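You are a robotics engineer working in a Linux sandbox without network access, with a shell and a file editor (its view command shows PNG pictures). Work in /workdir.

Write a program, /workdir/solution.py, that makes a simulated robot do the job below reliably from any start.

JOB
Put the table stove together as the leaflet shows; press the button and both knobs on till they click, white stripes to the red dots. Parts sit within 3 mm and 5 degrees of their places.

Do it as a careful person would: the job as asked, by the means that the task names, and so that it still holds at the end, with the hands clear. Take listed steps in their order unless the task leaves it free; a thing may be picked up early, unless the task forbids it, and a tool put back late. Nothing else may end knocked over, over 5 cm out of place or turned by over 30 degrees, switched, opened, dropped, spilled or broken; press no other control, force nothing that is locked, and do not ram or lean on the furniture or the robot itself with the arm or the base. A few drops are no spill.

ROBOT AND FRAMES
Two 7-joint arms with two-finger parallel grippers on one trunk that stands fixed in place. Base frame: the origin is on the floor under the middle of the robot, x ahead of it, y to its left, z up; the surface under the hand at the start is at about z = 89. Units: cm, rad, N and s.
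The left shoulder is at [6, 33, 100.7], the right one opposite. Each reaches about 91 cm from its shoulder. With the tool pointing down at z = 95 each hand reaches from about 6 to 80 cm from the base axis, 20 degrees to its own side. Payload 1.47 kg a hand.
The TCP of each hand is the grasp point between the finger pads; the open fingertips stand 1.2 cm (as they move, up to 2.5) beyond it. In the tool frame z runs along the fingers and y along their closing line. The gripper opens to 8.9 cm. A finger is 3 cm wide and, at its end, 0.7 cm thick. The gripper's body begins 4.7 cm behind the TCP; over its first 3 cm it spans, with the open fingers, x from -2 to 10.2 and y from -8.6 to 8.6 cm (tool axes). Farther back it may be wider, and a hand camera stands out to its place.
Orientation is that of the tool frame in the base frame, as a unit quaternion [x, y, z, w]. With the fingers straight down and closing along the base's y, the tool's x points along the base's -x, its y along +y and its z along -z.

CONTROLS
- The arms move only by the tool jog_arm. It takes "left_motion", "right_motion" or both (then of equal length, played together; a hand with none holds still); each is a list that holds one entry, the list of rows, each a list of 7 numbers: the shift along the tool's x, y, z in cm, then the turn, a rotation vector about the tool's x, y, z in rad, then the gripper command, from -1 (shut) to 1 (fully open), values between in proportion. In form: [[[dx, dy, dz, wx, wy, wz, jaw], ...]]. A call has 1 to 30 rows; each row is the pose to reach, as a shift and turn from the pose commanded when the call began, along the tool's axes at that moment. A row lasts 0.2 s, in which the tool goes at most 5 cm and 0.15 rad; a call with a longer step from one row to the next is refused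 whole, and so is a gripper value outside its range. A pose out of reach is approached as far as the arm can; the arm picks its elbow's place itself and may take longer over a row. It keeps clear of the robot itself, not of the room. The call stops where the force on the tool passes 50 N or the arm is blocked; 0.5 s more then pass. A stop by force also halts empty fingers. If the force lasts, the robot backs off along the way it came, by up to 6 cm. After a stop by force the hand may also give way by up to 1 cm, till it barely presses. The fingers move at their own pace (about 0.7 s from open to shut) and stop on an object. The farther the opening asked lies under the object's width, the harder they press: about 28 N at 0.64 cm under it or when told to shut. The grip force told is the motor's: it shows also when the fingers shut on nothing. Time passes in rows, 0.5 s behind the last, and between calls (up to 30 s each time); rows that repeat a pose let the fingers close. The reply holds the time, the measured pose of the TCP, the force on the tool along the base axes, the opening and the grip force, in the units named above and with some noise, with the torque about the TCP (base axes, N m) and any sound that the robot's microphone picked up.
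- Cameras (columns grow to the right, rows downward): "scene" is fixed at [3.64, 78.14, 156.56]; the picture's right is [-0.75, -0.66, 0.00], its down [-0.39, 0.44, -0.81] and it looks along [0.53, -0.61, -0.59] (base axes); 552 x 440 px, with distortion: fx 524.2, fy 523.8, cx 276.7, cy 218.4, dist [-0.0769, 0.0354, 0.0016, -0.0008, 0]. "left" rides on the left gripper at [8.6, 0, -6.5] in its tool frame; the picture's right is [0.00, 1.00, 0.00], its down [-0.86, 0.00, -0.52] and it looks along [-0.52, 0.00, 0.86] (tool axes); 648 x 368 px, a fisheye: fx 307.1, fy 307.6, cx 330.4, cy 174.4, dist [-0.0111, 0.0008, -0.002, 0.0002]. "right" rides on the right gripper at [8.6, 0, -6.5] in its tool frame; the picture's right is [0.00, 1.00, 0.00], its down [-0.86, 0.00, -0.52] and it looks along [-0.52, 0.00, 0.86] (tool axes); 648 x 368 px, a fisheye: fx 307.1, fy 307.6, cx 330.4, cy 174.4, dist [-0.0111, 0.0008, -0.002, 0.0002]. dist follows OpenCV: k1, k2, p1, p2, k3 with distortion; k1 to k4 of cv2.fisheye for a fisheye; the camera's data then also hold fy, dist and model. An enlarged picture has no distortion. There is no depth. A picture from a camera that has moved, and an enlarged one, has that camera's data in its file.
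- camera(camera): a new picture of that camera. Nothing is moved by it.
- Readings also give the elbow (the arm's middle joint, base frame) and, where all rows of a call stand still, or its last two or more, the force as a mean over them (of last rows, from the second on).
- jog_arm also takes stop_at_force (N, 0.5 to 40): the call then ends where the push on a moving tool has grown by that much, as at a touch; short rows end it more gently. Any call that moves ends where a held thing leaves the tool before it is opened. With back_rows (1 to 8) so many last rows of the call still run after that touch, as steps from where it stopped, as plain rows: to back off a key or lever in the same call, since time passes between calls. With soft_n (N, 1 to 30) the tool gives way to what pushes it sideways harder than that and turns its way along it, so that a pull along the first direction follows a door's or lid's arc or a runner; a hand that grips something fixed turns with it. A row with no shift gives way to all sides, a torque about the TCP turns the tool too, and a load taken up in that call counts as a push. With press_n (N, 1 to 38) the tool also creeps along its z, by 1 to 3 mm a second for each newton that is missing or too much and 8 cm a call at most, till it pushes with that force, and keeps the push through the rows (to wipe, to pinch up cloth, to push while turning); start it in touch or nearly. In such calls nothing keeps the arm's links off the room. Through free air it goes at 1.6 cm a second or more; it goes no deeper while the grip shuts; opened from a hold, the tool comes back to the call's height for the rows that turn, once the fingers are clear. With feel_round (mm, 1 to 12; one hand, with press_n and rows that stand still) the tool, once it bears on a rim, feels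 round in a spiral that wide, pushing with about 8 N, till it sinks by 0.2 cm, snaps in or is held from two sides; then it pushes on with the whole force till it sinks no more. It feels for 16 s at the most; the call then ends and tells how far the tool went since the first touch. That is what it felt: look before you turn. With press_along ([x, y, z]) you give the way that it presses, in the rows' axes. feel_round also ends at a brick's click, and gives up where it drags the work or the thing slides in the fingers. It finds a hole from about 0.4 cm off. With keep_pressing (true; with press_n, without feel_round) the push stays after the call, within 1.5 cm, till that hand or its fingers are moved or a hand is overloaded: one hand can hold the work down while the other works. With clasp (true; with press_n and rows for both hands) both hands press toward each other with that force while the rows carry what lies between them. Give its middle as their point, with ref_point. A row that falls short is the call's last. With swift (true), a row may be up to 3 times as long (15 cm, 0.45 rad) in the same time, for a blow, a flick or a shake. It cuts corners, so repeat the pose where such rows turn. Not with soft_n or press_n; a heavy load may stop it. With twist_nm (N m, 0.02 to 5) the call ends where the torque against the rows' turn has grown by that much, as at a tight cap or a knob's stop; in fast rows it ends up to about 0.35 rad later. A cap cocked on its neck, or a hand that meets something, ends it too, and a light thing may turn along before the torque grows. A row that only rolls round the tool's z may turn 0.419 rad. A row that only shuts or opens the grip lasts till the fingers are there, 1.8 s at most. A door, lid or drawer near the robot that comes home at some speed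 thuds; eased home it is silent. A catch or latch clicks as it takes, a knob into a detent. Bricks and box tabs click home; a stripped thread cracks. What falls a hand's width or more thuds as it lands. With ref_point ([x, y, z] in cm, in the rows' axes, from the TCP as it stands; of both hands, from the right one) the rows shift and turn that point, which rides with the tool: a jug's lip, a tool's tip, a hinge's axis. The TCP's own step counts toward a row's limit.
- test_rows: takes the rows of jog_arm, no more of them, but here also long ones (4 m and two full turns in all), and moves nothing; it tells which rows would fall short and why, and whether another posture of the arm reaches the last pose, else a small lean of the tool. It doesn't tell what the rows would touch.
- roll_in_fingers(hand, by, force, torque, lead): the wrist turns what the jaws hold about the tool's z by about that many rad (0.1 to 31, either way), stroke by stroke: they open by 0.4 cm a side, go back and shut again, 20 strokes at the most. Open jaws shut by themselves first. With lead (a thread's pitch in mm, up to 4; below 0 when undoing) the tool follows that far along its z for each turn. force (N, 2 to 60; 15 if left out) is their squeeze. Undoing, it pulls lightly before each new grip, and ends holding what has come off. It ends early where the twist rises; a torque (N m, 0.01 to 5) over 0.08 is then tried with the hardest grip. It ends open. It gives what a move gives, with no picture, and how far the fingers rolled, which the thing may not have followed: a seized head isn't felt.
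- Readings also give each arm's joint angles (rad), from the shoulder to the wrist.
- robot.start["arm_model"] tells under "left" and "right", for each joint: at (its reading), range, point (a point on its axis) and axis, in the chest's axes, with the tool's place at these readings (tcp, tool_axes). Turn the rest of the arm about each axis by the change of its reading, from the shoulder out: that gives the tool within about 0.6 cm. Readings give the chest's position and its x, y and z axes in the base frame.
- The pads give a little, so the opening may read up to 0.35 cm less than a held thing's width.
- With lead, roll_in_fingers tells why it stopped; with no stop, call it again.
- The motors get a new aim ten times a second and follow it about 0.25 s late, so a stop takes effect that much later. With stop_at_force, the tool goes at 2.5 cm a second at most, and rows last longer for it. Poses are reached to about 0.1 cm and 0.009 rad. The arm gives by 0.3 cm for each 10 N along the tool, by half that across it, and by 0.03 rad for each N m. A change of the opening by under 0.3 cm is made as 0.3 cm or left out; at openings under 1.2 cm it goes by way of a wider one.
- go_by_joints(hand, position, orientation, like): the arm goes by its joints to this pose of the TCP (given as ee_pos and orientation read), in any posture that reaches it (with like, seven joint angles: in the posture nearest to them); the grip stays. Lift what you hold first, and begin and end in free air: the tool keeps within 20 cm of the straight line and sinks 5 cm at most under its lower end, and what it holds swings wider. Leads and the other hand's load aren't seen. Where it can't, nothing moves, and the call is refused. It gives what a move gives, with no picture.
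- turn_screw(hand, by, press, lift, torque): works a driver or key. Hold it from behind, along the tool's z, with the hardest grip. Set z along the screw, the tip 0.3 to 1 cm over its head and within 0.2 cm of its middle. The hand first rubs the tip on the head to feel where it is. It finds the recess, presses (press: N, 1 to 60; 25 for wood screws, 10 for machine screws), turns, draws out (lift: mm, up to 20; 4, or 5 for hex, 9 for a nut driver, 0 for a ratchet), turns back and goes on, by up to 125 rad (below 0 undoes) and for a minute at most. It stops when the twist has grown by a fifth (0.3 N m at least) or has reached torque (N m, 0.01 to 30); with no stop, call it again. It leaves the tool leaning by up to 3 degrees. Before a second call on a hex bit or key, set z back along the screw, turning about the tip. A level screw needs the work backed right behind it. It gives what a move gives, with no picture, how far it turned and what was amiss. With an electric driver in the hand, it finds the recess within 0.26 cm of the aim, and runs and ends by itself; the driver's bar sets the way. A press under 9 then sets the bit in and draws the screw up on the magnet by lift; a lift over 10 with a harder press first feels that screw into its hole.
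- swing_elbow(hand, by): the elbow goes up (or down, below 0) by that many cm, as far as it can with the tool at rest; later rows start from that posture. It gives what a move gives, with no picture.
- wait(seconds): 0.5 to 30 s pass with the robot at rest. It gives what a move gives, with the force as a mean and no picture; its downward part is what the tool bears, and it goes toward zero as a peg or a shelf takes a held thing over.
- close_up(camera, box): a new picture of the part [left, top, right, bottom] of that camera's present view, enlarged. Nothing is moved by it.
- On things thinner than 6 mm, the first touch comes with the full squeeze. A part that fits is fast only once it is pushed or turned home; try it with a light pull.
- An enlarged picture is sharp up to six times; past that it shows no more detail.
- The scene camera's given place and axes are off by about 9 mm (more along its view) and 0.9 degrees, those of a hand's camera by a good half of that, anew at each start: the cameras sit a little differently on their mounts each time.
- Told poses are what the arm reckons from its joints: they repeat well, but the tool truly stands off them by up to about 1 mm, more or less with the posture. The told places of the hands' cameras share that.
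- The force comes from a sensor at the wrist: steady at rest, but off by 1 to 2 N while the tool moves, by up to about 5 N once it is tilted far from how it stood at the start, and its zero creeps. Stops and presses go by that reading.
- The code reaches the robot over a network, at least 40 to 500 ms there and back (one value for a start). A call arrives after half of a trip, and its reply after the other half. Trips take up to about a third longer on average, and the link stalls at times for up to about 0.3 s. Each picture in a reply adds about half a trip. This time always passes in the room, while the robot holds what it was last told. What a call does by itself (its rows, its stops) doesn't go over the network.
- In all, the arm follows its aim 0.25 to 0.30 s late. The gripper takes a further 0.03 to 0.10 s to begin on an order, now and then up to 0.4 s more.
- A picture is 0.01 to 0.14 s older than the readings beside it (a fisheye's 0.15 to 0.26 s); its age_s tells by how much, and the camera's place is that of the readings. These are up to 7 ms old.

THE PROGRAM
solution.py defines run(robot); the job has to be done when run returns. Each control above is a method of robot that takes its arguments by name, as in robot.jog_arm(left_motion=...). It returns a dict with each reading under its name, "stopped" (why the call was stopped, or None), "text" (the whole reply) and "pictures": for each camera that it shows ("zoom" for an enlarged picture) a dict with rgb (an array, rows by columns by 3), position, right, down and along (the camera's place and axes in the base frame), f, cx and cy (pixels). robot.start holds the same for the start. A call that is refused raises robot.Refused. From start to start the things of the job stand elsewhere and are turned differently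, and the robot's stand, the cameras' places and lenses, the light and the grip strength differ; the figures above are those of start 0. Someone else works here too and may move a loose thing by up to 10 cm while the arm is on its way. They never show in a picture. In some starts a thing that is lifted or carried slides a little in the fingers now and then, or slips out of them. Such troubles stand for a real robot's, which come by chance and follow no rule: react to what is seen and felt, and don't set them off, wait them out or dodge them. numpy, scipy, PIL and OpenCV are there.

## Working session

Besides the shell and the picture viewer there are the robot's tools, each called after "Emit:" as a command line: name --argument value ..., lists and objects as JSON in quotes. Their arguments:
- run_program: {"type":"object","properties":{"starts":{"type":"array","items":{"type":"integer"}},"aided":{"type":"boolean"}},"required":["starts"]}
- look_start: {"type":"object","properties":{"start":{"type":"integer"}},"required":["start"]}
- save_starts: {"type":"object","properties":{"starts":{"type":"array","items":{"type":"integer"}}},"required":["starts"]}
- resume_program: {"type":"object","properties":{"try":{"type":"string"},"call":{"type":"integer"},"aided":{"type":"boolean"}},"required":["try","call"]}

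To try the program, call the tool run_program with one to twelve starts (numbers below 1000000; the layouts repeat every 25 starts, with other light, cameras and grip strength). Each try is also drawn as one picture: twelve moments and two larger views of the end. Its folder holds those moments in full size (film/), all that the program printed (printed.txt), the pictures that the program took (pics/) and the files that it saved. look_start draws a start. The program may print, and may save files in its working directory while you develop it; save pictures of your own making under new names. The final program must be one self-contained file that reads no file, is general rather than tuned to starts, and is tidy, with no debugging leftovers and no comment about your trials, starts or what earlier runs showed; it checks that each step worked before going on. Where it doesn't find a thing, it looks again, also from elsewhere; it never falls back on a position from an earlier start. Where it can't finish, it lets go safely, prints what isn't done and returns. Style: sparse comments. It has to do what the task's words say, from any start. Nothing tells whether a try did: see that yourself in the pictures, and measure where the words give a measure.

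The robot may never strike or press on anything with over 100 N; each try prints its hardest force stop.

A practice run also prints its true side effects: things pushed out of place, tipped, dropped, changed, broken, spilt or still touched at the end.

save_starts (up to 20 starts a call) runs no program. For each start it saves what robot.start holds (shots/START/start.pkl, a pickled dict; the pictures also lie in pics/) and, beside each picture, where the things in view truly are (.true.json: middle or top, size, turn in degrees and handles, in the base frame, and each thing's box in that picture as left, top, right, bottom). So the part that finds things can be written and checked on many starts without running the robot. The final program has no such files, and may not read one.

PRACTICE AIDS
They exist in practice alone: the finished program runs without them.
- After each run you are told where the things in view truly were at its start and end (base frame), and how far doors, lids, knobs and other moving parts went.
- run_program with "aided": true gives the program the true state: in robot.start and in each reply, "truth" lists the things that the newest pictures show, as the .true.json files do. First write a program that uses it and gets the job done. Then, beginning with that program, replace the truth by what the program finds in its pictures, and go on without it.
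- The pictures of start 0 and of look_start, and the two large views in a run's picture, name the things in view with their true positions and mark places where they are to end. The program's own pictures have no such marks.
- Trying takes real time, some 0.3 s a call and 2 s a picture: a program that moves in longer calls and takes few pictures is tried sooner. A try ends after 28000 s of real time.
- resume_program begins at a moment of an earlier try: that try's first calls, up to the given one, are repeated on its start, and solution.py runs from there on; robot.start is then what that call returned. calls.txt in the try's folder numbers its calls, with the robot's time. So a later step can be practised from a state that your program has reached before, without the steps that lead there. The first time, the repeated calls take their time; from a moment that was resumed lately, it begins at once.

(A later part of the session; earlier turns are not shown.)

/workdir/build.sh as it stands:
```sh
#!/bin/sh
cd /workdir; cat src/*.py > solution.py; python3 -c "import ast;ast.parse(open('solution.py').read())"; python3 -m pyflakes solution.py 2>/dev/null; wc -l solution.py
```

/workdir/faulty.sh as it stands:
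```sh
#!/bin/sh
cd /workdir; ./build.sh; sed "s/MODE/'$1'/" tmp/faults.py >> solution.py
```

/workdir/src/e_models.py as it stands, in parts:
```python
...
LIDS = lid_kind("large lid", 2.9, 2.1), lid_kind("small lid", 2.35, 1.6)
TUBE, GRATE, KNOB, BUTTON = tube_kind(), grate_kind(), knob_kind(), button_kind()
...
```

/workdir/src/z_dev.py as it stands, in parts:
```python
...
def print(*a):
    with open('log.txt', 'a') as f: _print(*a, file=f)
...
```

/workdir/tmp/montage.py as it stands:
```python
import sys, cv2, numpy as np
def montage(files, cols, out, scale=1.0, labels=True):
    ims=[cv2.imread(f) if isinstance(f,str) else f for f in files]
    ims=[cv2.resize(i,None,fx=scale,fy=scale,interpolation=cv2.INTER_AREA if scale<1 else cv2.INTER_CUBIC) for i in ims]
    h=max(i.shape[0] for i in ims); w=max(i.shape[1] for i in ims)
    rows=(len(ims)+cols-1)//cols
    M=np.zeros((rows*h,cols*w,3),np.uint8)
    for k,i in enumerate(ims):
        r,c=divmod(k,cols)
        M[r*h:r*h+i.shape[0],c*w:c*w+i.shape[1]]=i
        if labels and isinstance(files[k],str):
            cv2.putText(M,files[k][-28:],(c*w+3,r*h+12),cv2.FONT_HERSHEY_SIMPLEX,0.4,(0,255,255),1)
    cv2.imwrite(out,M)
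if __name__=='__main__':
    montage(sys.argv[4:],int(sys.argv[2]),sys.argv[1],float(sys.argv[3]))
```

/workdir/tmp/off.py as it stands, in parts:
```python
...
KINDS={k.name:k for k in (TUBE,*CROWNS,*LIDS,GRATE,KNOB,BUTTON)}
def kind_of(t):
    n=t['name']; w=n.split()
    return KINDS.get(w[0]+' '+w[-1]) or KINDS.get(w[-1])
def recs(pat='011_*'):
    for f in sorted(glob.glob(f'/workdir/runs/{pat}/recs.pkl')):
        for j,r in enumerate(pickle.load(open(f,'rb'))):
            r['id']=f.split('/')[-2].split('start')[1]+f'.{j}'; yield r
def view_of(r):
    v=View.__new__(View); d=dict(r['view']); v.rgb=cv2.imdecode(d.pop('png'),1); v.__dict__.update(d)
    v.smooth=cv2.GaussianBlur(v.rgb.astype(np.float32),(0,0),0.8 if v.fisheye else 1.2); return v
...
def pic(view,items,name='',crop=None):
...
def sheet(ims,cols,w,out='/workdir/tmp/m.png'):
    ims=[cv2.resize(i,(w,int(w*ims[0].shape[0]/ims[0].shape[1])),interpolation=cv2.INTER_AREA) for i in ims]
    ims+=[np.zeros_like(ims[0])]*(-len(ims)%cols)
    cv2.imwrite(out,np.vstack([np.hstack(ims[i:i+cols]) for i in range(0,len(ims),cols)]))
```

```bash
cd /workdir; cat > tmp/tum.py <<'EOF'
import sys,re
for d in sys.argv[1:]:
    print('=====',d); seen=set(); skip=False; nsurv=0
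    for l in open(d+'/log.txt'):
        l=l.rstrip()
        if l.startswith('STEP'): skip=('crown' in l or 'grate' in l)
        if skip and not l.startswith(('GAVE','DOUBT','TROUB')): continue
        if l.startswith('TROUBLE'): seen=set()
        if l.startswith('       '):
            if l in seen: continue
            seen.add(l)
        if l.strip()=='survey': nsurv+=1; continue
        if nsurv: print(f' ({nsurv} empty surveys)'); nsurv=0
        if re.match(r' (held|stove|lowered|calib| pull|examine )',l) or l.endswith("['TOUCH']") or 'INJECTED' in l or 'snap' in l: continue
        l=re.sub(r'(\.\d)\d+(?=[ \]])',r'\1',l) if l.startswith((' examined',' tipped',' check')) else l
        print(re.sub(' +',' ',l)[:170])
EOF
python3 tmp/tum.py runs/032_start46
```

```text
===== runs/032_start46
STEP tube on the stove's left call 39 t 60.9
 survey 0.95(49.1,47.0,89.3)
 posture [0.92, 0.15, 0.25]
 posture [0.0, 0.0, 0.0]
 survey 0.95(52.1,42.8,89.3)
 posture [0.87, 0.17, 0.34]
 posture [0.95, 0.32, 0.19]
 examined 0.9 [52.2 42.6 89.3 0. 0. 0. ] TRUE d=[ 0.0 -0.0 0.0] yaw 6.0 tilt 0
INJECT tumble 1.1 0.5 1.19
 gripped left w 2.41 F 27.6 turn -2.02 lean 0.30 gap 1.31
 74 jog_arm ['heard: thud']
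TROUBLE at call 76 [ 53.55 41.55 107.96] w 3.77
 brass mixing tube [52.7, 46.0, 90.5] -166.0 77
 brass mixing tube [45.8, -16.3, 90.5] -163.0 0
 survey 0.48(52.7,45.8,89.3) 0.64(52.6,46.2,89.3) 0.64(52.5,46.6,89.3)
 posture [0.17, 0.43, 0.13]
 survey 0.48(52.7,45.9,89.3) 0.64(52.6,46.3,89.3) 0.55(52.5,46.7,89.3)
 posture [0.17, 0.42, 0.11]
 survey 0.50(52.7,45.8,89.3) 0.64(52.6,46.2,89.3) 0.55(52.6,46.7,89.3)
 survey 0.51(38.8,20.4,89.3) 0.46(52.5,46.0,89.3)
 survey 0.47(52.6,45.7,89.3) 0.68(52.0,45.9,89.3)
 survey 0.62(52.4,45.3,89.3) 0.57(52.4,45.4,89.3)
 (1 empty surveys)
 survey 0.52(52.3,46.0,89.3) 0.51(52.2,45.8,89.3) 0.46(36.8,40.2,89.3) 0.55(52.0,45.6,89.3)
 survey 0.50(39.7,9.1,89.3) 0.47(76.1,-1.8,95.0)
 survey 1.00(45.8,-16.1,89.3) 0.85(45.5,-15.8,89.3) 0.80(46.2,-16.3,89.4) 0.47(39.3,-28.9,89.3) 0.58(45.0,-15.1,89.3) 0.58(45.6,-16.0,89.3)
 posture [0.87, 0.15, 0.27]
 posture [0.97, 0.48, 0.14]
 examined 0.9 [ 45.8 -16.2 89.4 0. 0. 0. ] TRUE d=[-0.0 -0.0 -0.0] yaw -73.0 tilt 0
 gripped left w 2.37 F 27.9 turn 0.63 lean 0.01 gap 1.79
 check 0.8 [ 0.0 -0.0 -0.0 -0.0 -0.0 -0. ] TRUE d=[ 0.0 -0.0 0.0] yaw -62.0 tilt 0
STEP tube on the stove's right call 151 t 284.1
 (2 empty surveys)
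 survey 0.58(47.4,-24.0,89.3)
 (3 empty surveys)
 survey 0.52(52.6,45.7,89.3)
 survey 0.48(52.5,45.8,89.3)
 survey 0.62(52.4,45.4,89.3)
 posture [0.22, 0.61, 0.21]
 posture [0.16, 0.21, 0.13]
 survey 0.62(52.3,45.4,89.3)
 posture [0.24, 0.62, 0.21]
 posture [0.16, 0.28, 0.13]
 survey 0.69(52.4,45.4,89.3)
 (1 empty surveys)
 survey 0.52(52.3,46.1,89.3)
 (1 empty surveys)
 survey 0.46(39.5,-29.0,89.3) 0.46(47.2,-24.0,89.3)
 posture [0.0, 0.0, 0.0]
 (2 empty surveys)
 survey 0.50(47.4,-24.0,89.3) 0.62(47.5,-23.8,89.3)
 posture [0.16, 0.12, 0.15]
 survey 0.58(47.5,-24.0,89.3) 0.61(47.5,-23.8,89.3) 0.61(47.2,-24.2,89.3)
 posture [0.16, 0.13, 0.17]
 survey 0.67(47.5,-23.9,89.3) 0.62(47.4,-23.8,89.3) 0.61(47.1,-24.2,89.3) 0.47(64.7,16.1,96.2)
 posture [0.93, 0.19, 0.68]
 posture [0.94, np.float64(0.18), np.float64(0.18)]
 examined 0.9 [65.1 18.3 95.0 0. 0. 0. ] TRUE d=[-0.0 -0.0 -0.0] yaw -62.0 tilt 0
INJECT tumble 0.6 0.3 1.25
tube on the stove's right: the fingers met something
 (1 empty surveys)
 survey 0.46(47.6,-24.0,89.3)
 (2 empty surveys)
 survey 0.51(37.7,-13.9,89.3)
 (2 empty surveys)
 survey 0.60(52.4,46.2,89.3)
 survey 0.45(52.5,45.8,89.3) 0.58(38.0,30.7,89.3) 0.59(52.0,45.9,89.3)
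 survey 0.69(52.4,45.4,89.3) 0.69(52.8,45.4,89.3)
 posture [0.26, 0.52, 0.18]
 posture [0.16, 0.23, 0.11]
 survey 0.69(52.4,45.4,89.3) 0.69(52.6,45.4,89.3)
 posture [0.24, 0.53, 0.17]
 posture [0.19, 0.28, 0.1]
 survey 0.75(52.4,45.4,89.3) 0.75(52.6,45.4,89.3)
 (1 empty surveys)
 survey 0.52(52.4,46.0,89.3) 0.59(52.0,45.6,89.3)
 survey 0.47(75.9,0.3,95.0)
 (1 empty surveys)
 survey 0.51(39.4,-28.9,89.3)
 posture [0.0, 0.0, 0.0]
 survey 0.51(38.2,-28.9,89.3)
 posture [0.0, 0.0, 0.0]
 survey 0.50(39.3,-28.8,89.3) 0.46(47.6,-24.0,89.3)
 posture [0.16, 0.09, 0.13]
 (1 empty surveys)
 survey 0.55(47.1,-23.5,89.3) 0.50(47.2,-24.2,89.3)
 posture [0.15, 0.12, 0.17]
 survey 0.50(47.4,-24.0,89.3) 0.62(47.5,-23.8,89.3)
 (3 empty surveys)
 survey 0.47(38.6,20.4,89.3)
 posture [0.0, 0.0, 0.0]
 survey 0.57(52.7,45.8,89.3) 0.50(38.8,20.4,89.3) 0.46(52.6,46.0,89.3) 0.60(52.4,46.2,89.3)
 posture [0.0, 0.0, 0.0]
 (1 empty surveys)
 survey 0.48(52.5,45.8,89.3) 0.50(38.0,30.8,89.3) 0.50(52.6,45.7,89.3) 0.64(52.0,45.9,89.3)
 posture [0.0, 0.0, 0.0]
 survey 0.48(52.5,45.8,89.3) 0.64(52.0,46.0,89.3)
 survey 0.69(52.4,45.4,89.3) 0.69(52.8,45.4,89.3)
 (1 empty surveys)
 survey 0.61(52.3,46.1,89.3) 0.62(52.2,45.8,89.3) 0.64(52.0,45.6,89.3)
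 (1 empty surveys)
GAVE UP the tube on the stove's right could not be put on
DOUBTFUL
STEP large lid on the stove's left call 478 t 1019.5
 survey 0.77(56.6,35.0,89.3)
 posture [0.79, 0.54]
 posture [0.74, 0.5]
 examined 0.8 [56.6 34.9 89.3 0. 0. 0. ] TRUE d=[ 0.0 -0.0 0.0] yaw 185.0 tilt 1
INJECT tumble 1.3 0.6 1.55
 gripped left w 5.81 F 27.9 turn 2.05 lean 0.55 gap 1.07
 499 jog_arm ['heard: thud']
TROUBLE at call 501 [ 57.36 36.18 106.55] w 7.22
 large burner lid [49.8, 48.8, 90.2] -44.0 1
 small burner lid [54.5, -28.8, 90.1] -90.0 0
 survey 1.00(49.7,49.1,89.3) 0.47(79.6,45.5,89.3) 1.00(49.6,49.5,89.3) 0.56(79.9,45.8,89.3)
 posture [0.78, 0.48]
 posture [0.61, 0.31]
 examined 0.8 [49.6 48.8 89.4 0. 0. 0. ] TRUE d=[ 0.1 -0.0 0.0] yaw 46.0 tilt 1
 gripped left w 5.74 F 27.8 turn -0.09 lean 0.01 gap 5.26
 check 0.6 [ 0.0 0.0 0.0 0.0 -0. -0. ] TRUE d=[ 0.0 0.0 -0.0] yaw 20.0 tilt 0
STEP small lid on the stove's right call 530 t 1107.3
 survey 1.00(54.5,-28.9,89.3)
 posture [0.79, 0.53]
 posture [0.91, 0.59]
 examined 0.8 [ 54.5 -28.8 89.4 0. 0. 0. ] TRUE d=[-0.0 0.0 -0.1 ] yaw 0.0 tilt 0
INJECT tumble 0.5 0.6 1.55
 gripped right w 4.62 F 27.5 turn 0.95 lean 0.55 gap 1.61
TROUBLE at call 555 [ 55.14 -27.49 104.88] w 6.14
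 large burner lid [65.1, 18.4, 98.1] -70.0 0
 small burner lid [51.2, -23.6, 90.1] 162.0 0
 survey 1.00(51.2,-23.7,89.3) 1.00(51.1,-23.4,89.3)
 posture [0.87, 0.55]
 posture [0.89, 0.28]
 examined 0.9 [ 51.2 -23.7 89.3 0. 0. 0. ] TRUE d=[-0.0 0.1 -0.0] yaw 252.0 tilt 0
 gripped right w 4.59 F 27.5 turn 0.06 lean 0.15 gap 2.36
 check 0.8 [ 0.0 -0.0 -0.0 -0.0 -0.0 -0. ] TRUE d=[-0.0 -0.0 -0.0] yaw -90.0 tilt 0
STEP knob on the stove's left call 639 t 1281.2
 survey 0.95(50.2,35.9,89.3) 0.47(38.5,41.8,89.3)
 posture [0.88, 0.29, 0.53]
 posture [0.82, 0.31, 0.24]
 examined 0.9 [50.2 35.7 89.4 0. 0. 0.0] TRUE d=[ 0.0 0.0 -0.0] yaw 6.0 tilt 0
INJECT tumble 0.1 0.5 1.11
knob on the stove's left: the fingers met something
 survey 0.78(50.2,35.9,89.3) 0.76(50.2,35.4,89.3) 0.51(38.3,22.7,89.3) 0.50(53.6,49.1,89.3) 0.56(50.2,35.2,89.3) 0.50(53.7,48.8,89.3)
 posture [0.83, 0.29, 0.43]
 posture [0.85, 0.3, 0.2]
 examined 0.9 [50.1 35.7 89.4 0. 0. 0.0] TRUE d=[ 0.0 0.0 -0.0] yaw 5.0 tilt 0
 gripped left w 1.18 F 27.9 turn 0.03 lean 0.00 gap 3.23
 check 0.9 [ 0.0 -0.0 0.0 0. 0.0 -0.0] TRUE d=[ 0.0 -0.0 -0.0] yaw 4.0 tilt 0
STEP knob on the stove's right call 684 t 1360.3
 survey 0.97(47.0,-29.5,89.3)
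 posture [0.91, 0.29, 0.53]
 posture [0.87, 0.27, 0.16]
 examined 0.9 [ 47.1 -29.5 89.4 0. 0. -0.0] TRUE d=[-0.1 0.0 -0.0] yaw 0.0 tilt 0
INJECT tumble 0.1 0.6 1.27
knob on the stove's right: the fingers met something
 survey 0.95(47.0,-29.6,89.3) 0.45(38.1,-38.0,89.3) 0.74(47.0,-30.2,89.3) 0.54(38.5,-37.9,89.4) 0.51(37.1,-33.1,89.3) 0.69(47.1,-30.2,89.3) 0.56(38.6,-38.0,89.3)
 posture [0.96, 0.29, 0.5]
 posture [0.94, 0.29, 0.17]
 examined 1.0 [ 47.0 -29.5 89.4 0. 0. -0.0] TRUE d=[-0.1 0.0 -0.0] yaw 0.0 tilt 0
 gripped right w 1.18 F 27.7 turn -0.09 lean 0.00 gap 2.27
 725 jog_arm ['the right tool went since the first touch: [0.26, -0.03, -0.01]']
 felt [0.122 0.003 0.19 ] F [-1.3 6.2 4.5] w 1.18
 check 0.9 [ 0.1 0.0 0.0 -0. 0.0 0.0] TRUE d=[ 0.0 0.1 -0.0] yaw 4.0 tilt 0
STEP button on the stove's left call 734 t 1461.6
 survey 1.00(47.0,-23.7,89.3)
 posture [0.9, 0.3, 0.82]
 posture [0.89, 0.32, 0.81]
 examined 0.9 [ 47.0 -23.7 89.4 0. 0. 0. ] TRUE d=[-0.0 0.0 -0.0 ] yaw 0.0 tilt 0
INJECT tumble 0.2 0.6 1.44
 gripped right w 1.78 F 27.8 turn 0.04 lean 0.30 gap 4.77
 754 jog_arm ['heard: thud']
TROUBLE at call 756 [ 47.32 -22.12 105.48] w 3.18
 igniter button [53.2, -26.1, 90.1] -65.0 180
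 survey 1.00(53.3,-26.0,89.3) 0.90(53.3,-26.1,89.3) 1.00(53.3,-26.1,89.3)
 posture [0.73, 0.25, 0.91]
 posture [0.72, 0.69, 0.8]
 examined 0.9 [ 53.1 -26.0 89.3 0. 0. 0. ] TRUE d=[ 0.0 -0.0 0.0 ] yaw 25.0 tilt 180
 gripped right w 1.81 F 28.1 turn -1.18 lean 0.00 gap 9.61
 tipped right cost 0.2 [-12.4 -13.5] [ 0.0 0.0 -0.0] turn -0.4 w 1.8 q [ 0.1 -0.0 0.5 2.3 -2.0 0.6 2.4] elbow [ 8.8 -30.0 130.2]
 survey 0.53(36.9,-15.5,89.3) 0.54(37.1,-15.4,89.3) 0.52(54.2,-6.0,95.0) 0.45(54.7,-6.7,95.8) 0.57(54.2,-6.2,95.0) 0.52(54.2,-6.1,95.0)
 survey 0.47(38.8,-29.0,89.3)
 (1 empty surveys)
 survey 0.52(54.3,-6.1,95.0) 0.57(54.3,-6.3,95.8) 0.74(54.4,-6.1,95.0) 0.48(54.3,-6.2,95.0)
 posture [0.25, 1.0, 0.21]
 posture [0.51, 1.0, 0.52]
 examined 1.0 [54.3 -5.9 94.9 0. 0. 0.0] TRUE d=[ 0.0 -0.0 0.0] yaw 4.0 tilt 90
 gripped left w 1.78 F 27.9 turn 0.73 lean 0.00 gap 2.4
 tipped left cost 0.5 [-12.4 -13.5] [0.0 0.0 0.0] turn 0.7 w 1.7 q [ 0.8 0.2 0.1 2.0 -1.6 0.9 2.2] elbow [ 13.9 23.5 127.8 ]
 survey 0.60(37.0,-15.4,89.3) 1.00(54.4,-6.1,95.0) 0.59(54.7,-6.4,95.8) 0.90(54.5,-6.2,95.0) 0.95(54.5,-6.2,95.0)
 posture [0.94, 0.4, 0.83]
 posture [0.88, 0.6, 0.79]
 examined 0.9 [54.3 -5.9 95.1 0. 0. 0. ] TRUE d=[-0.0 -0.0 -0.0] yaw -74.0 tilt 0
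 gripped left w 1.78 F 27.8 turn 0.42 lean 0.00 gap 1.42
 check 0.9 [ 0.0 0.0 0.0 0.0 0. -0. ] TRUE d=[-0.0 -0.0 0.0] yaw -67.0 tilt 0
All parts are on.
END calls 848 cpu 379.2 elbow 14.5
```

```bash
cd /workdir && sed -i "s/^        if l.strip()=='survey'/        if l.startswith(' survey'): l=' survey '+' '.join(sorted(l.split()[1:],reverse=True)[:2])\n        if l.strip()=='survey'/" tmp/tum.py && python3 tmp/tum.py runs/032_start43 | awk '/^ survey/{s=$0; n++; next} {if(n){print s (n>1?" [" n " surveys]":""); n=0} print}' | grep -v "empty surveys" | cut -c1-160
```

```text
===== runs/032_start43
STEP tube on the stove's left call 37 t 61.8
 survey 0.80(41.1,31.0,89.3)
 posture [0.93, 0.15, 0.26]
 posture [0.97, 0.45, 0.14]
 examined 0.9 [41.1 30.8 89.3 0. 0. 0. ] TRUE d=[0.0 0.0 0.0] yaw -5.0 tilt 0
INJECT tumble 0.1 0.7 1.22
 gripped left w 2.22 F 27.8 turn 0.06 lean 0.30 gap 1.95
 57 jog_arm ['heard: thud']
TROUBLE at call 59 [ 42.78 32.2 105.2 ] w 3.82
 brass mixing tube [41.8, 28.7, 90.5] 135.0 77
 brass mixing tube [41.6, -37.3, 90.5] -83.0 0
 survey 0.61(41.7,28.6,89.3) 0.61(41.7,28.5,89.3)
 posture [0.23, 0.44, 0.22]
 survey 0.67(41.9,28.6,89.3) 0.62(41.5,28.9,89.3) [2 surveys]
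 posture [0.23, 0.46, 0.22]
 survey 1.00(41.4,29.0,89.3) 0.70(42.1,28.8,89.3) [5 surveys]
 posture [0.16, 0.38, 0.11]
 survey 1.00(41.4,28.9,89.3) 0.67(42.0,28.8,89.3)
 posture [0.11, 0.17, 0.09]
 survey 1.00(41.4,28.9,89.3) 0.67(42.0,28.8,89.3)
 survey 1.00(41.6,-37.1,89.3) 0.75(41.4,-36.8,89.3)
 posture [0.93, 0.14, 0.26]
 posture [0.94, 0.35, 0.13]
 examined 0.9 [ 41.6 -37.2 89.3 0. 0. 0. ] TRUE d=[-0.0 -0.0 0.0 ] yaw 7.0 tilt 0
 gripped right w 2.22 F 27.8 turn 0.13 lean 0.00 gap 1.32
 check 0.8 [ 0.0 0.0 -0.0 -0.0 -0.0 -0. ] TRUE d=[-0.0 0.0 -0.0] yaw 35.0 tilt 0
STEP tube on the stove's right call 145 t 290.5
 survey 0.67(41.8,28.6,89.3)
 posture [0.26, 0.6, 0.26]
 posture [0.2, 0.53, 0.2]
 examined 0.7 [41.4 29.0 89.2 0. 0. 2.3] TRUE d=[-0.0 0.1 0.0] yaw 225.0 tilt 77
 gripped left w 2.18 F 27.8 turn -0.67 lean 0.05 gap 0.52
 tipped left cost 9.0 [-10.5 0. ] [-0.0 0.0 -0.3] turn 0.5 w 2.1 q [-1.2 -0.9 1.7 1.9 -1.2 -0.0 2.2] elbow [ 2.8 8.4 117.2 ]
 survey 1.00(55.6,-13.1,95.0) 0.67(55.9,-13.5,95.0)
 posture [0.67, 0.15, 0.84]
 posture [0.33, 0.42, 0.87]
 examined 0.9 [ 55.5 -13.1 95.0 0. 0. 0. ] TRUE d=[-0.0 -0.0 -0.0] yaw 78.0 tilt 180
 gripped right w 2.42 F 28.0 turn -0.11 lean 0.15 gap 2.51
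 tipped right cost 0.2 [0. 0.] [0.0 0.0 0.1] turn 1.3 w 2.4 q [ 0.0 0.4 0.1 1.7 1.1 1.4 -2.2] elbow [ 24.5 -31.7 124.0]
 survey 0.85(55.6,-2.7,95.0) 0.71(51.0,31.0,89.4) [4 surveys]
 posture [0.34, 0.44, 0.23]
 survey 0.76(50.8,30.7,89.3) 0.73(55.6,-2.7,95.0)
 posture [0.14, 0.12, 0.12]
 survey 0.65(55.6,-2.7,95.0) 0.55(74.6,-19.5,95.0)
 posture [0.24, 0.6, 0.24]
 posture [0.22, 0.55, 0.27]
 examined 0.8 [55.5 -2.7 94.9 0. 0. 1.8] TRUE d=[-0.0 0.1 -0.0] yaw 91.0 tilt 77
 gripped left w 2.22 F 27.6 turn -0.69 lean 0.10 gap 4.41
 tipped left cost 5.6 [-10.5 0. ] [ 0.0 0.0 -0.2] turn 0.5 w 2.2 q [-1.1 -1.0 1.7 2.0 -0.0 -0.1 1.1] elbow [ 0.8 7.4 115.1]
 survey 0.96(55.5,-13.0,95.0) 0.67(55.8,-13.4,95.0)
 posture [0.44, 0.14, 0.83]
 posture [0.33, 0.43, 0.87]
 examined 0.9 [ 55.4 -13.0 94.9 0. 0. 0. ] TRUE d=[ 0.0 -0.0 0.0] yaw 237.0 tilt 180
 gripped right w 2.22 F 27.9 turn -0.12 lean 0.15 gap 2.66
 270 jog_arm ['stopped in row 6 (right hand): the held thing left the tool; the commanded pose is now the measured one']
TROUBLE at call 270 [ 55.79 -12.9 104.75] w 0.0
 brass mixing tube [56.3, -13.4, 96.1] 154.0 180
 brass mixing tube [45.4, -3.2, 96.1] -55.0 0
tube on the stove's right: the right hand stopped short: stopped in row 6 (right hand): the held thing left the tool; the commanded pose is now the measured one
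 survey 0.96(56.3,-13.4,95.0) 0.62(56.6,-13.7,95.0)
 posture [0.67, 0.11, 0.93]
 posture [0.32, 0.46, 0.84]
 examined 0.9 [ 56.3 -13.3 94.9 0. 0. 0. ] TRUE d=[-0.0 -0.0 0.0] yaw 244.0 tilt 180
 gripped right w 2.42 F 27.7 turn -1.15 lean 0.15 gap 2.26
 tipped right cost 0.3 [0. 0.] [ 0.0 -0.0 0.1] turn 1.3 w 2.4 q [-0.2 0.5 0.4 1.6 0.9 1.3 -2.1] elbow [ 25.1 -35.4 123.4]
 survey 0.61(75.8,-14.5,95.0) 0.53(75.4,-2.9,95.1)
 posture [0.0, 0.0, 0.0]
 survey 0.66(76.1,-14.0,95.1) 0.52(55.5,-3.3,95.0)
 posture [0.0, 0.0, 0.0]
 survey 0.53(75.3,-3.0,95.0) 0.52(55.4,-3.4,95.0)
 survey 0.81(55.5,-2.8,95.0) 0.66(50.7,30.7,89.3) [2 surveys]
 posture [0.25, 0.6, 0.2]
 posture [0.23, 0.54, 0.29]
 examined 0.8 [55.5 -2.8 94.9 0. 0. 1.8] TRUE d=[-0.0 0.0 -0.0] yaw 197.0 tilt 77
 gripped left w 2.18 F 28.0 turn -0.63 lean 0.10 gap 4.41
 tipped left cost 5.6 [-10.5 0. ] [ 0.0 -0.0 -0.2] turn 0.5 w 2.1 q [-1.1 -1.0 1.7 2.0 -0.2 -0.1 1.3] elbow [ 0.8 7.4 115.2]
 survey 1.00(55.7,-13.2,95.0) 0.62(56.0,-13.6,95.0)
 posture [0.66, 0.09, 0.84]
 posture [0.32, 0.42, 0.88]
 examined 0.9 [ 55.7 -13.2 94.9 0. 0. 0. ] TRUE d=[-0.0 -0.0 0.0] yaw 79.0 tilt 180
 gripped right w 2.42 F 27.6 turn -0.11 lean 0.15 gap 2.4
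 tipped right cost 0.2 [0. 0.] [0.0 0.0 0.1 ] turn 1.3 w 2.3 q [-0.6 0.7 0.9 1.7 0.6 1.1 -1.9] elbow [ 26.2 -42.1 120.6 ]
 survey 0.73(76.0,-14.2,95.1) 0.55(55.2,-3.5,95.0)
 posture [0.0, 0.0, 0.0]
 survey 0.50(55.7,-3.1,95.0) 0.50(55.3,-3.4,95.0)
 survey 0.61(55.3,-3.4,95.0) 0.55(56.2,-3.4,95.0) [2 surveys]
 posture [0.24, 0.57, 0.22]
 posture [0.23, 0.54, 0.29]
 examined 0.8 [55.3 -2.8 94.9 0. 0. 1.8] TRUE d=[-0.0 0.1 -0.0] yaw 92.0 tilt 77
 gripped left w 2.18 F 27.8 turn -0.65 lean 0.10 gap 4.19
 tipped left cost 5.6 [-10.5 0. ] [ 0.0 -0.0 -0.2] turn 0.5 w 2.1 q [-1.1 -1.0 1.7 2.0 -0.3 -0.1 1.4] elbow [ 1.1 7.6 115.5 ]
 survey 0.92(55.9,-13.2,95.0) 0.67(56.1,-13.6,95.0)
 posture [0.44, 0.18, 0.83]
 posture [0.32, 0.42, 0.88]
 examined 0.9 [ 55.7 -13.3 94.9 0. 0. 0. ] TRUE d=[ 0.8 -0.1 0.9] yaw 210.0 tilt 151
 gripped right w 2.42 F 28.3 turn -0.11 lean 0.15 gap 2.36
 tipped right cost 0.2 [0. 0.] [ 0.0 -0.0 0.0] turn 1.3 w 2.4 q [-0.5 0.6 0.9 1.7 0.7 1.1 -2.0] elbow [ 26.0 -40.8 121.3]
GAVE UP the tube on the stove's right could not be put on
DOUBTFUL
STEP large lid on the stove's left call 516 t 1069.3
 survey 0.78(46.9,18.1,89.3)
 posture [0.8, 0.49]
 posture [0.84, 0.51]
 examined 0.8 [46.9 18.0 89.4 0. 0. 0. ] TRUE d=[ 0.0 0.0 -0.0] yaw 85.0 tilt 0
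INJECT tumble 0.2 0.7 1.55
 gripped left w 5.97 F 28.2 turn 0.09 lean 0.55 gap 3.1
 538 jog_arm ['heard: thud']
TROUBLE at call 540 [ 48.48 19.88 106.71] w 7.25
 large burner lid [47.8, 23.8, 90.1] 96.0 180
 small burner lid [50.2, -46.7, 90.1] -83.0 0
 survey 1.00(47.7,23.8,89.3) 1.00(47.7,23.6,89.3)
 posture [0.68, 0.66]
 posture [0.73, 0.7]
 examined 0.7 [47.7 23.6 89.0 0. 0. 0. ] TRUE d=[0.0 0.1 0.3] yaw 186.0 tilt 180
 gripped left w 5.81 F 27.9 turn -0.04 lean 0.00 gap 3.07
 check 0.4 [ 0.0 0.0 0.1 0.0 -0.0 -0. ] TRUE d=[-0.0 -0.0 0.5] yaw 160.0 tilt 180
STEP small lid on the stove's right call 573 t 1171.6
 survey 1.00(50.3,-46.7,89.4)
 posture [0.85, 0.57]
 posture [0.89, 0.57]
 examined 0.9 [ 50.2 -46.6 89.4 0. 0. 0. ] TRUE d=[-0.0 -0.0 -0.0] yaw 7.0 tilt 0
INJECT tumble 0.2 0.7 1.55
 gripped right w 4.64 F 28.0 turn -0.22 lean 0.55 gap 2.19
 595 jog_arm ['heard: thud']
TROUBLE at call 597 [ 50.52 -47.7 105.07] w 6.12
 large burner lid [45.4, -3.3, 98.8] 70.0 180
 small burner lid [54.6, -45.3, 90.1] -34.0 0
 survey 1.00(54.9,-45.0,89.4) 1.00(54.8,-45.3,89.4)
 posture [0.85, 0.57]
 posture [0.93, 0.57]
 examined 0.9 [ 54.6 -45.2 89.4 0. 0. 0. ] TRUE d=[-0.0 -0.0 -0.0] yaw 56.0 tilt 0
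 gripped right w 4.68 F 27.9 turn -0.02 lean 0.10 gap 2.7
 617 jog_arm ['stopped in row 5 (right hand): the held thing left the tool; the commanded pose is now the measured one']
TROUBLE at call 617 [ 54.65 -45.24 99.18] w 0.0
 large burner lid [45.4, -3.3, 98.8] 70.0 180
 small burner lid [55.0, -44.8, 90.1] -31.0 0
small lid on the stove's right: the right hand stopped short: stopped in row 5 (right hand): the held thing left the tool; the commanded pose is now the measure
 survey 1.00(55.1,-44.6,89.4) 1.00(55.0,-44.8,89.4)
 posture [0.85, 0.57]
 posture [0.93, 0.29]
 examined 0.9 [ 54.9 -44.7 89.4 0. 0. 0. ] TRUE d=[ 0.0 -0.0 -0.0] yaw 59.0 tilt 0
 gripped right w 4.68 F 28.4 turn -0.02 lean 0.10 gap 2.39
 check 0.8 [ 0.0 -0.0 0.0 -0. -0. -0. ] TRUE d=[-0.0 -0.0 -0.0] yaw 110.0 tilt 0
STEP knob on the stove's left call 732 t 1441.8
 survey 1.00(42.9,-48.2,89.3)
 posture [0.84, 0.25, 0.54]
 posture [0.28, 0.29, 0.12]
 survey 0.90(47.8,-44.6,89.3)
 posture [0.85, 0.29, 0.5]
 posture [0.94, 0.3, 0.2]
 examined 1.0 [ 47.6 -44.5 89.3 0. 0. 0.0] TRUE d=[-0.0 -0.0 0.0] yaw 4.0 tilt 0
INJECT tumble 0.2 0.6 1.22
knob on the stove's left: the fingers met something
 survey 0.92(47.8,-44.6,89.3) 0.71(47.6,-45.1,89.3)
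 posture [0.84, 0.33, 0.54]
 posture [0.94, 0.36, 0.22]
 examined 0.9 [ 47.7 -44.5 89.4 0. 0. 0.0] TRUE d=[-0.1 -0.0 -0.0 ] yaw 5.0 tilt 0
 gripped right w 1.21 F 27.9 turn 0.36 lean 0.01 gap 3.0
 check 0.9 [ 0.0 -0.0 0.0 0.0 0. -0.0] TRUE d=[ 0.0 0.0 -0.0] yaw 93.0 tilt 0
STEP knob on the stove's right call 793 t 1552.4
 survey 0.47(38.6,7.3,95.0) 0.46(49.3,-6.4,95.0)
 survey 1.00(40.2,19.8,89.3)
 posture [0.92, 0.24, 0.53]
 posture [0.95, 0.29, 0.26]
 examined 1.0 [40.3 19.9 89.5 0. 0. -0.0] TRUE d=[-0.0 -0.0 -0.1] yaw -4.0 tilt 0
INJECT tumble 0.4 0.5 1.3
knob on the stove's right: the fingers met something
 survey 1.00(40.3,19.9,89.3) 0.78(40.2,19.4,89.3)
 posture [0.94, 0.3, 0.53]
 posture [0.96, 0.25, 0.22]
 examined 1.0 [40.3 19.9 89.4 0. 0. -0.1] TRUE d=[-0.0 0.0 -0.0] yaw -7.0 tilt 0
 gripped right w 1.21 F 27.9 turn -1.12 lean 0.00 gap 8.52
 check 0.9 [0.0 0.0 0.0 0.0 0. 0.0] TRUE d=[-0.0 -0.0 -0.0] yaw 93.0 tilt 0
STEP button on the stove's left call 874 t 1715.9
 survey 0.94(42.2,-42.4,89.3) 0.50(32.8,-39.0,89.3)
 posture [0.82, 0.34, 0.83]
 posture [0.91, 0.5, 0.81]
 examined 0.8 [ 42.2 -42.4 89.3 0. 0. 0. ] TRUE d=[-0.0 -0.0 -0.0] yaw 7.0 tilt 0
INJECT tumble 0.1 0.8 1.46
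 gripped right w 1.79 F 28.0 turn -0.01 lean 0.30 gap 17.03
 895 jog_arm ['the right wrist leant on something, up to 54 N', 'hardest press of base, trunk or arm so far: 53 N', 'stopped in row 2 (right hand): the arm was 
button on the stove's left: the right hand stopped short: stopped in row 2 (right hand): the arm was blocked (hand on something outside); the commanded pose is 
 896 jog_arm ['the right wrist leant on something, up to 36 N', 'hardest press of base, trunk or arm so far: 53 N']
 897 jog_arm ['heard: thud, thud', 'hardest press of base, trunk or arm so far: 53 N']
 898 jog_arm ['hardest press of base, trunk or arm so far: 53 N']
 899 jog_arm ['hardest press of base, trunk or arm so far: 53 N']
 900 jog_arm ['hardest press of base, trunk or arm so far: 53 N']
 901 jog_arm ['hardest press of base, trunk or arm so far: 53 N']
 survey 0.53(34.1,-37.6,89.3) 0.53(34.0,-37.7,89.3)
 903 jog_arm ['hardest press of base, trunk or arm so far: 53 N']
 survey 0.64(32.9,-39.0,89.3) 0.51(32.8,-38.9,89.3)
 905 jog_arm ['hardest press of base, trunk or arm so far: 53 N']
 906 jog_arm ['hardest press of base, trunk or arm so far: 53 N']
 907 jog_arm ['hardest press of base, trunk or arm so far: 53 N']
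 908 jog_arm ['hardest press of base, trunk or arm so far: 53 N']
 posture [0.0, 0.0, 0.0]
 910 jog_arm ['hardest press of base, trunk or arm so far: 53 N']
 911 jog_arm ['hardest press of base, trunk or arm so far: 53 N']
 912 jog_arm ['hardest press of base, trunk or arm so far: 53 N']
 913 jog_arm ['hardest press of base, trunk or arm so far: 53 N']
 914 jog_arm ['hardest press of base, trunk or arm so far: 53 N']
 survey 0.53(32.9,-39.1,89.3) 0.52(32.8,-39.0,89.3)
 916 jog_arm ['hardest press of base, trunk or arm so far: 53 N']
 917 jog_arm ['hardest press of base, trunk or arm so far: 53 N']
 survey 0.75(34.4,-30.0,89.3) 0.58(34.5,-33.5,89.3)
 919 jog_arm ['hardest press of base, trunk or arm so far: 53 N']
 920 jog_arm ['hardest press of base, trunk or arm so far: 53 N']
 921 jog_arm ['hardest press of base, trunk or arm so far: 53 N']
 posture [0.0, 0.0, 0.0]
 923 jog_arm ['hardest press of base, trunk or arm so far: 53 N']
 924 jog_arm ['hardest press of base, trunk or arm so far: 53 N']
 925 jog_arm ['hardest press of base, trunk or arm so far: 53 N']
 926 jog_arm ['hardest press of base, trunk or arm so far: 53 N']
 survey 0.69(34.4,-30.1,89.3) 0.60(34.1,-29.8,89.3)
 928 jog_arm ['hardest press of base, trunk or arm so far: 53 N']
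 929 jog_arm ['hardest press of base, trunk or arm so far: 53 N']
 930 swing_elbow ['hardest press of base, trunk or arm so far: 53 N']
 posture [0.0, 0.0, 0.0]
 932 jog_arm ['hardest press of base, trunk or arm so far: 53 N']
 933 jog_arm ['hardest press of base, trunk or arm so far: 53 N']
 934 jog_arm ['hardest press of base, trunk or arm so far: 53 N']
 survey 0.69(34.3,-29.7,89.3) 0.56(34.2,-29.8,89.3)
 936 jog_arm ['hardest press of base, trunk or arm so far: 53 N']
 survey 0.69(55.8,-1.8,95.0) 0.69(55.5,-2.8,95.8)
 938 jog_arm ['hardest press of base, trunk or arm so far: 53 N']
 posture [0.21, 0.38, 0.2]
 940 jog_arm ['hardest press of base, trunk or arm so far: 53 N']
 941 jog_arm ['hardest press of base, trunk or arm so far: 53 N']
 survey 0.62(55.8,-1.8,95.0) 0.62(55.6,-2.0,95.0)
 943 jog_arm ['hardest press of base, trunk or arm so far: 53 N']
 posture [0.23, 0.33, 0.2]
 945 jog_arm ['hardest press of base, trunk or arm so far: 53 N']
 946 jog_arm ['hardest press of base, trunk or arm so far: 53 N']
 survey 0.62(55.8,-3.2,95.1) 0.62(55.5,-2.8,95.8)
 948 jog_arm ['hardest press of base, trunk or arm so far: 53 N']
 survey 0.71(55.5,-2.0,95.0) 0.62(55.5,-1.8,95.0)
 950 jog_arm ['hardest press of base, trunk or arm so far: 53 N']
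 951 jog_arm ['hardest press of base, trunk or arm so far: 53 N']
 952 jog_arm ['hardest press of base, trunk or arm so far: 53 N']
 954 jog_arm ['hardest press of base, trunk or arm so far: 53 N']
 survey 0.57(55.6,-2.8,95.0) 0.53(55.2,-2.6,95.0)
 956 jog_arm ['hardest press of base, trunk or arm so far: 53 N']
 957 jog_arm ['hardest press of base, trunk or arm so far: 53 N']
 survey 0.57(33.5,11.6,89.3) 0.49(33.3,11.8,89.3)
 959 jog_arm ['hardest press of base, trunk or arm so far: 53 N']
 960 jog_arm ['hardest press of base, trunk or arm so far: 53 N']
 survey 0.69(34.4,11.4,89.3) 0.61(34.3,20.7,89.3)
 962 jog_arm ['hardest press of base, trunk or arm so far: 53 N']
 963 swing_elbow ['hardest press of base, trunk or arm so far: 53 N']
 posture [0.0, 0.0, 0.0]
 965 jog_arm ['hardest press of base, trunk or arm so far: 53 N']
 966 jog_arm ['hardest press of base, trunk or arm so far: 53 N']
 967 swing_elbow ['hardest press of base, trunk or arm so far: 53 N']
 survey 0.75(34.4,11.3,89.3) 0.58(34.3,20.8,89.3)
 969 jog_arm ['hardest press of base, trunk or arm so far: 53 N']
 970 swing_elbow ['hardest press of base, trunk or arm so far: 53 N']
 971 jog_arm ['hardest press of base, trunk or arm so far: 53 N']
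 972 swing_elbow ['hardest press of base, trunk or arm so far: 53 N']
 posture [0.0, 0.0, 0.0]
 974 jog_arm ['hardest press of base, trunk or arm so far: 53 N']
 975 jog_arm ['hardest press of base, trunk or arm so far: 53 N']
 976 jog_arm ['hardest press of base, trunk or arm so far: 53 N']
 survey 0.69(34.3,11.2,89.3) 0.64(34.3,9.6,89.3)
 978 jog_arm ['hardest press of base, trunk or arm so far: 53 N']
 979 swing_elbow ['hardest press of base, trunk or arm so far: 53 N']
 posture [0.0, 0.0, 0.0]
 981 jog_arm ['hardest press of base, trunk or arm so far: 53 N']
 982 jog_arm ['hardest press of base, trunk or arm so far: 53 N']
 983 swing_elbow ['hardest press of base, trunk or arm so far: 53 N']
 984 jog_arm ['hardest press of base, trunk or arm so far: 53 N']
 survey 0.77(55.8,-2.6,95.0)
 986 jog_arm ['hardest press of base, trunk or arm so far: 53 N']
 987 swing_elbow ['hardest press of base, trunk or arm so far: 53 N']
 988 jog_arm ['hardest press of base, trunk or arm so far: 53 N']
 survey 0.58(55.3,-2.9,95.0) 0.45(55.5,-3.0,95.0)
 990 jog_arm ['hardest press of base, trunk or arm so far: 53 N']
 991 jog_arm ['hardest press of base, trunk or arm so far: 53 N']
 992 jog_arm ['hardest press of base, trunk or arm so far: 53 N']
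 993 jog_arm ['hardest press of base, trunk or arm so far: 53 N']
 survey 0.47(34.4,30.2,89.3) 0.46(34.4,30.4,89.3)
 995 jog_arm ['hardest press of base, trunk or arm so far: 53 N']
 996 swing_elbow ['hardest press of base, trunk or arm so far: 53 N']
 survey 0.66(55.5,-3.5,95.0) 0.62(55.5,-2.6,95.0)
 998 jog_arm ['hardest press of base, trunk or arm so far: 53 N']
 999 swing_elbow ['hardest press of base, trunk or arm so far: 53 N']
 1000 jog_arm ['hardest press of base, trunk or arm so far: 53 N']
 1001 jog_arm ['hardest press of base, trunk or arm so far: 53 N']
 1002 jog_arm ['hardest press of base, trunk or arm so far: 53 N']
 1003 jog_arm ['hardest press of base, trunk or arm so far: 53 N']
 survey 0.46(34.0,-37.8,89.3)
 1005 jog_arm ['hardest press of base, trunk or arm so far: 53 N']
 1006 swing_elbow ['hardest press of base, trunk or arm so far: 53 N']
 posture [0.0, 0.0, 0.0]
 1008 jog_arm ['hardest press of base, trunk or arm so far: 53 N']
 1009 jog_arm ['hardest press of base, trunk or arm so far: 53 N']
 survey 0.58(34.0,-37.8,89.3) 0.53(34.0,-37.8,89.3)
 1011 jog_arm ['hardest press of base, trunk or arm so far: 53 N']
 survey 0.58(33.0,-39.1,89.3) 0.56(32.9,-39.0,89.3)
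 1013 jog_arm ['hardest press of base, trunk or arm so far: 53 N']
 1014 jog_arm ['hardest press of base, trunk or arm so far: 53 N']
 survey 0.65(34.3,-29.5,89.3) 0.57(34.4,-39.9,89.3)
 1016 jog_arm ['hardest press of base, trunk or arm so far: 53 N']
 1017 jog_arm ['hardest press of base, trunk or arm so far: 53 N']
 1018 swing_elbow ['hardest press of base, trunk or arm so far: 53 N']
 1019 jog_arm ['hardest press of base, trunk or arm so far: 53 N']
 1020 swing_elbow ['hardest press of base, trunk or arm so far: 53 N']
 posture [0.0, 0.0, 0.0]
 1022 jog_arm ['hardest press of base, trunk or arm so far: 53 N']
 1023 jog_arm ['hardest press of base, trunk or arm so far: 53 N']
 1024 jog_arm ['hardest press of base, trunk or arm so far: 53 N']
 1025 jog_arm ['hardest press of base, trunk or arm so far: 53 N']
 survey 0.75(34.4,-30.0,89.3) 0.55(34.4,-39.8,89.3)
 1027 jog_arm ['hardest press of base, trunk or arm so far: 53 N']
 1028 jog_arm ['hardest press of base, trunk or arm so far: 53 N']
 1029 swing_elbow ['hardest press of base, trunk or arm so far: 53 N']
 1030 jog_arm ['hardest press of base, trunk or arm so far: 53 N']
 posture [0.0, 0.0, 0.0]
 1032 jog_arm ['hardest press of base, trunk or arm so far: 53 N']
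 1033 jog_arm ['hardest press of base, trunk or arm so far: 53 N']
 1034 jog_arm ['hardest press of base, trunk or arm so far: 53 N']
 1035 jog_arm ['hardest press of base, trunk or arm so far: 53 N']
 survey 0.59(34.4,-29.7,89.3) 0.55(34.4,-37.1,89.3)
 1037 jog_arm ['hardest press of base, trunk or arm so far: 53 N']
 1038 jog_arm ['hardest press of base, trunk or arm so far: 53 N']
 1039 swing_elbow ['hardest press of base, trunk or arm so far: 53 N']
 posture [0.0, 0.0, 0.0]
 1041 jog_arm ['hardest press of base, trunk or arm so far: 53 N']
 1042 jog_arm ['hardest press of base, trunk or arm so far: 53 N']
 survey 0.69(55.8,-3.1,95.0) 0.62(55.8,-2.9,95.1)
 1044 jog_arm ['hardest press of base, trunk or arm so far: 53 N']
 posture [0.21, 0.31, 0.19]
 1046 jog_arm ['hardest press of base, trunk or arm so far: 53 N']
 1047 jog_arm ['hardest press of base, trunk or arm so far: 53 N']
 survey 0.75(55.4,-2.8,95.8) 0.69(55.7,-1.8,95.0)
 1049 jog_arm ['hardest press of base, trunk or arm so far: 53 N']
 1050 swing_elbow ['hardest press of base, trunk or arm so far: 53 N']
 posture [0.0, 0.0, 0.0]
 1052 jog_arm ['hardest press of base, trunk or arm so far: 53 N']
 1053 jog_arm ['hardest press of base, trunk or arm so far: 53 N']
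 survey 0.69(55.8,-3.1,95.1) 0.62(55.8,-1.8,95.0)
 1055 jog_arm ['hardest press of base, trunk or arm so far: 53 N']
 posture [0.22, 0.31, 0.18]
 1057 jog_arm ['hardest press of base, trunk or arm so far: 53 N']
 1058 jog_arm ['hardest press of base, trunk or arm so far: 53 N']
 survey 0.75(55.5,-1.9,95.0) 0.71(55.8,-3.2,95.0)
 1060 jog_arm ['hardest press of base, trunk or arm so far: 53 N']
 1061 jog_arm ['hardest press of base, trunk or arm so far: 53 N']
 1062 jog_arm ['hardest press of base, trunk or arm so far: 53 N']
 1064 jog_arm ['hardest press of base, trunk or arm so far: 53 N']
 survey 0.61(55.1,-2.6,95.0) 0.54(55.1,-2.7,95.0)
 1066 jog_arm ['hardest press of base, trunk or arm so far: 53 N']
 1067 jog_arm ['hardest press of base, trunk or arm so far: 53 N']
 survey 0.58(33.6,11.6,89.3)
 1069 jog_arm ['hardest press of base, trunk or arm so far: 53 N']
 1070 jog_arm ['hardest press of base, trunk or arm so far: 53 N']
 survey 0.71(34.3,11.4,89.3) 0.60(34.3,20.4,89.3)
 1072 jog_arm ['hardest press of base, trunk or arm so far: 53 N']
 1073 swing_elbow ['hardest press of base, trunk or arm so far: 53 N']
 1074 jog_arm ['hardest press of base, trunk or arm so far: 53 N']
 1075 swing_elbow ['hardest press of base, trunk or arm so far: 53 N']
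 posture [0.0, 0.0, 0.0]
 1077 jog_arm ['hardest press of base, trunk or arm so far: 53 N']
 1078 jog_arm ['hardest press of base, trunk or arm so far: 53 N']
 1079 swing_elbow ['hardest press of base, trunk or arm so far: 53 N']
 1080 jog_arm ['hardest press of base, trunk or arm so far: 53 N']
 survey 0.74(34.3,11.2,89.3) 0.62(34.3,20.8,89.3)
 1082 jog_arm ['hardest press of base, trunk or arm so far: 53 N']
 1083 jog_arm ['hardest press of base, trunk or arm so far: 53 N']
 1084 jog_arm ['hardest press of base, trunk or arm so far: 53 N']
 1086 jog_arm ['hardest press of base, trunk or arm so far: 53 N']
 1087 swing_elbow ['hardest press of base, trunk or arm so far: 53 N']
 survey 0.50(55.2,-3.2,95.0)
 1089 jog_arm ['hardest press of base, trunk or arm so far: 53 N']
 1090 swing_elbow ['hardest press of base, trunk or arm so far: 53 N']
 1091 jog_arm ['hardest press of base, trunk or arm so far: 53 N']
 1092 jog_arm ['hardest press of base, trunk or arm so far: 53 N']
 1093 jog_arm ['hardest press of base, trunk or arm so far: 53 N']
 survey 0.50(34.4,6.2,89.3) 0.49(34.2,30.3,89.3)
 1095 jog_arm ['hardest press of base, trunk or arm so far: 53 N']
 1096 swing_elbow ['hardest press of base, trunk or arm so far: 53 N']
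 1097 jog_arm ['hardest press of base, trunk or arm so far: 53 N']
 1098 swing_elbow ['hardest press of base, trunk or arm so far: 53 N']
 1099 jog_arm ['hardest press of base, trunk or arm so far: 53 N']
 1100 jog_arm ['hardest press of base, trunk or arm so far: 53 N']
 posture [0.0, 0.0, 0.0]
 1102 jog_arm ['hardest press of base, trunk or arm so far: 53 N']
 1103 jog_arm ['hardest press of base, trunk or arm so far: 53 N']
 1104 jog_arm ['hardest press of base, trunk or arm so far: 53 N']
 1105 jog_arm ['hardest press of base, trunk or arm so far: 53 N']
 1106 jog_arm ['hardest press of base, trunk or arm so far: 53 N']
 survey 0.55(34.4,30.4,89.3)
 1108 jog_arm ['hardest press of base, trunk or arm so far: 53 N']
 1109 swing_elbow ['hardest press of base, trunk or arm so far: 53 N']
 posture [0.0, 0.0, 0.0]
 1111 jog_arm ['hardest press of base, trunk or arm so far: 53 N']
 1112 jog_arm ['hardest press of base, trunk or arm so far: 53 N']
 survey 0.55(34.2,30.2,89.3) 0.55(34.1,30.1,89.3)
 1114 jog_arm ['hardest press of base, trunk or arm so far: 53 N']
 1115 jog_arm ['hardest press of base, trunk or arm so far: 53 N']
 1116 swing_elbow ['hardest press of base, trunk or arm so far: 53 N']
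 1117 jog_arm ['hardest press of base, trunk or arm so far: 53 N']
 1118 swing_elbow ['hardest press of base, trunk or arm so far: 53 N']
 1119 jog_arm ['hardest press of base, trunk or arm so far: 53 N']
 1120 swing_elbow ['hardest press of base, trunk or arm so far: 53 N']
 posture [0.0, 0.0, 0.0]
 1122 jog_arm ['hardest press of base, trunk or arm so far: 53 N']
 1123 jog_arm ['hardest press of base, trunk or arm so far: 53 N']
 1124 jog_arm ['hardest press of base, trunk or arm so far: 53 N']
 1125 jog_arm ['hardest press of base, trunk or arm so far: 53 N']
 1126 swing_elbow ['hardest press of base, trunk or arm so far: 53 N']
 survey 0.61(55.5,-2.6,95.0) 0.60(55.6,-3.6,95.0)
 1128 jog_arm ['hardest press of base, trunk or arm so far: 53 N']
 1129 swing_elbow ['hardest press of base, trunk or arm so far: 53 N']
 1130 jog_arm ['hardest press of base, trunk or arm so far: 53 N']
 posture [0.11, 0.25, 0.11]
 1132 jog_arm ['hardest press of base, trunk or arm so far: 53 N']
 1133 jog_arm ['hardest press of base, trunk or arm so far: 53 N']
 1134 jog_arm ['hardest press of base, trunk or arm so far: 53 N']
 survey 0.67(55.5,-3.5,95.0) 0.60(55.5,-3.7,95.0)
 1136 jog_arm ['hardest press of base, trunk or arm so far: 53 N']
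 1137 jog_arm ['hardest press of base, trunk or arm so far: 53 N']
 1138 swing_elbow ['hardest press of base, trunk or arm so far: 53 N']
 posture [0.0, 0.0, 0.0]
 1140 jog_arm ['hardest press of base, trunk or arm so far: 53 N']
 1141 jog_arm ['hardest press of base, trunk or arm so far: 53 N']
 1142 jog_arm ['hardest press of base, trunk or arm so far: 53 N']
 1143 swing_elbow ['hardest press of base, trunk or arm so far: 53 N']
 survey 0.65(55.7,-3.5,95.0) 0.62(55.6,-3.5,95.0)
 1145 jog_arm ['hardest press of base, trunk or arm so far: 53 N']
 1146 jog_arm ['hardest press of base, trunk or arm so far: 53 N']
 posture [0.0, 0.0, 0.0]
 1148 jog_arm ['hardest press of base, trunk or arm so far: 53 N']
GAVE UP the button on the stove's left could not be put on
DOUBTFUL
 1149 jog_arm ['hardest press of base, trunk or arm so far: 53 N']
 1150 jog_arm ['hardest press of base, trunk or arm so far: 53 N']
 1151 jog_arm ['hardest press of base, trunk or arm so far: 53 N']
 1152 jog_arm ['hardest press of base, trunk or arm so far: 53 N']
All parts are on.
END calls 1152 cpu 524.3 elbow 25.1
```

```bash
cd /workdir && sed -i "s/        if re.match(r' (held/        if 'hardest press' in l and 'leant' not in l: continue\n        if re.match(r' (held/" tmp/tum.py
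cd tmp && cat > ev_po.py <<'EOF'
from off import *
def labelled(pat):
    for r in recs(pat):
        if r['what']!='examine' or r.get('found') is None: continue
        k=KINDS[r['kind']]
        ts=[t for t in r['truth'] or [] if kind_of(t) is k and 'tray' not in t['name'] and np.hypot(*(np.array(t['centre'][:2])-r['found'][:2,3]))<2]
        if ts: yield r,k,ts[0]
if __name__=='__main__':
    ims=[];n={}
    for r,k,t in labelled('032_*'):
        key=(k.name[-3:],round(t['tilt']/20))
        if k.fallen and (k is BUTTON or t['tilt']>20 or k in LIDS) and n.get(key,0)<(4 if k is not TUBE else 2) and not(k is TUBE and t['tilt']>100):
            n[key]=n.get(key,0)+1; v=view_of(r); ims.append(pic(v,[],f"{r['id']} {t['tilt']}"))
    sheet(ims,6,260)
EOF
python3 ev_po.py
```

```text
(no output)
```

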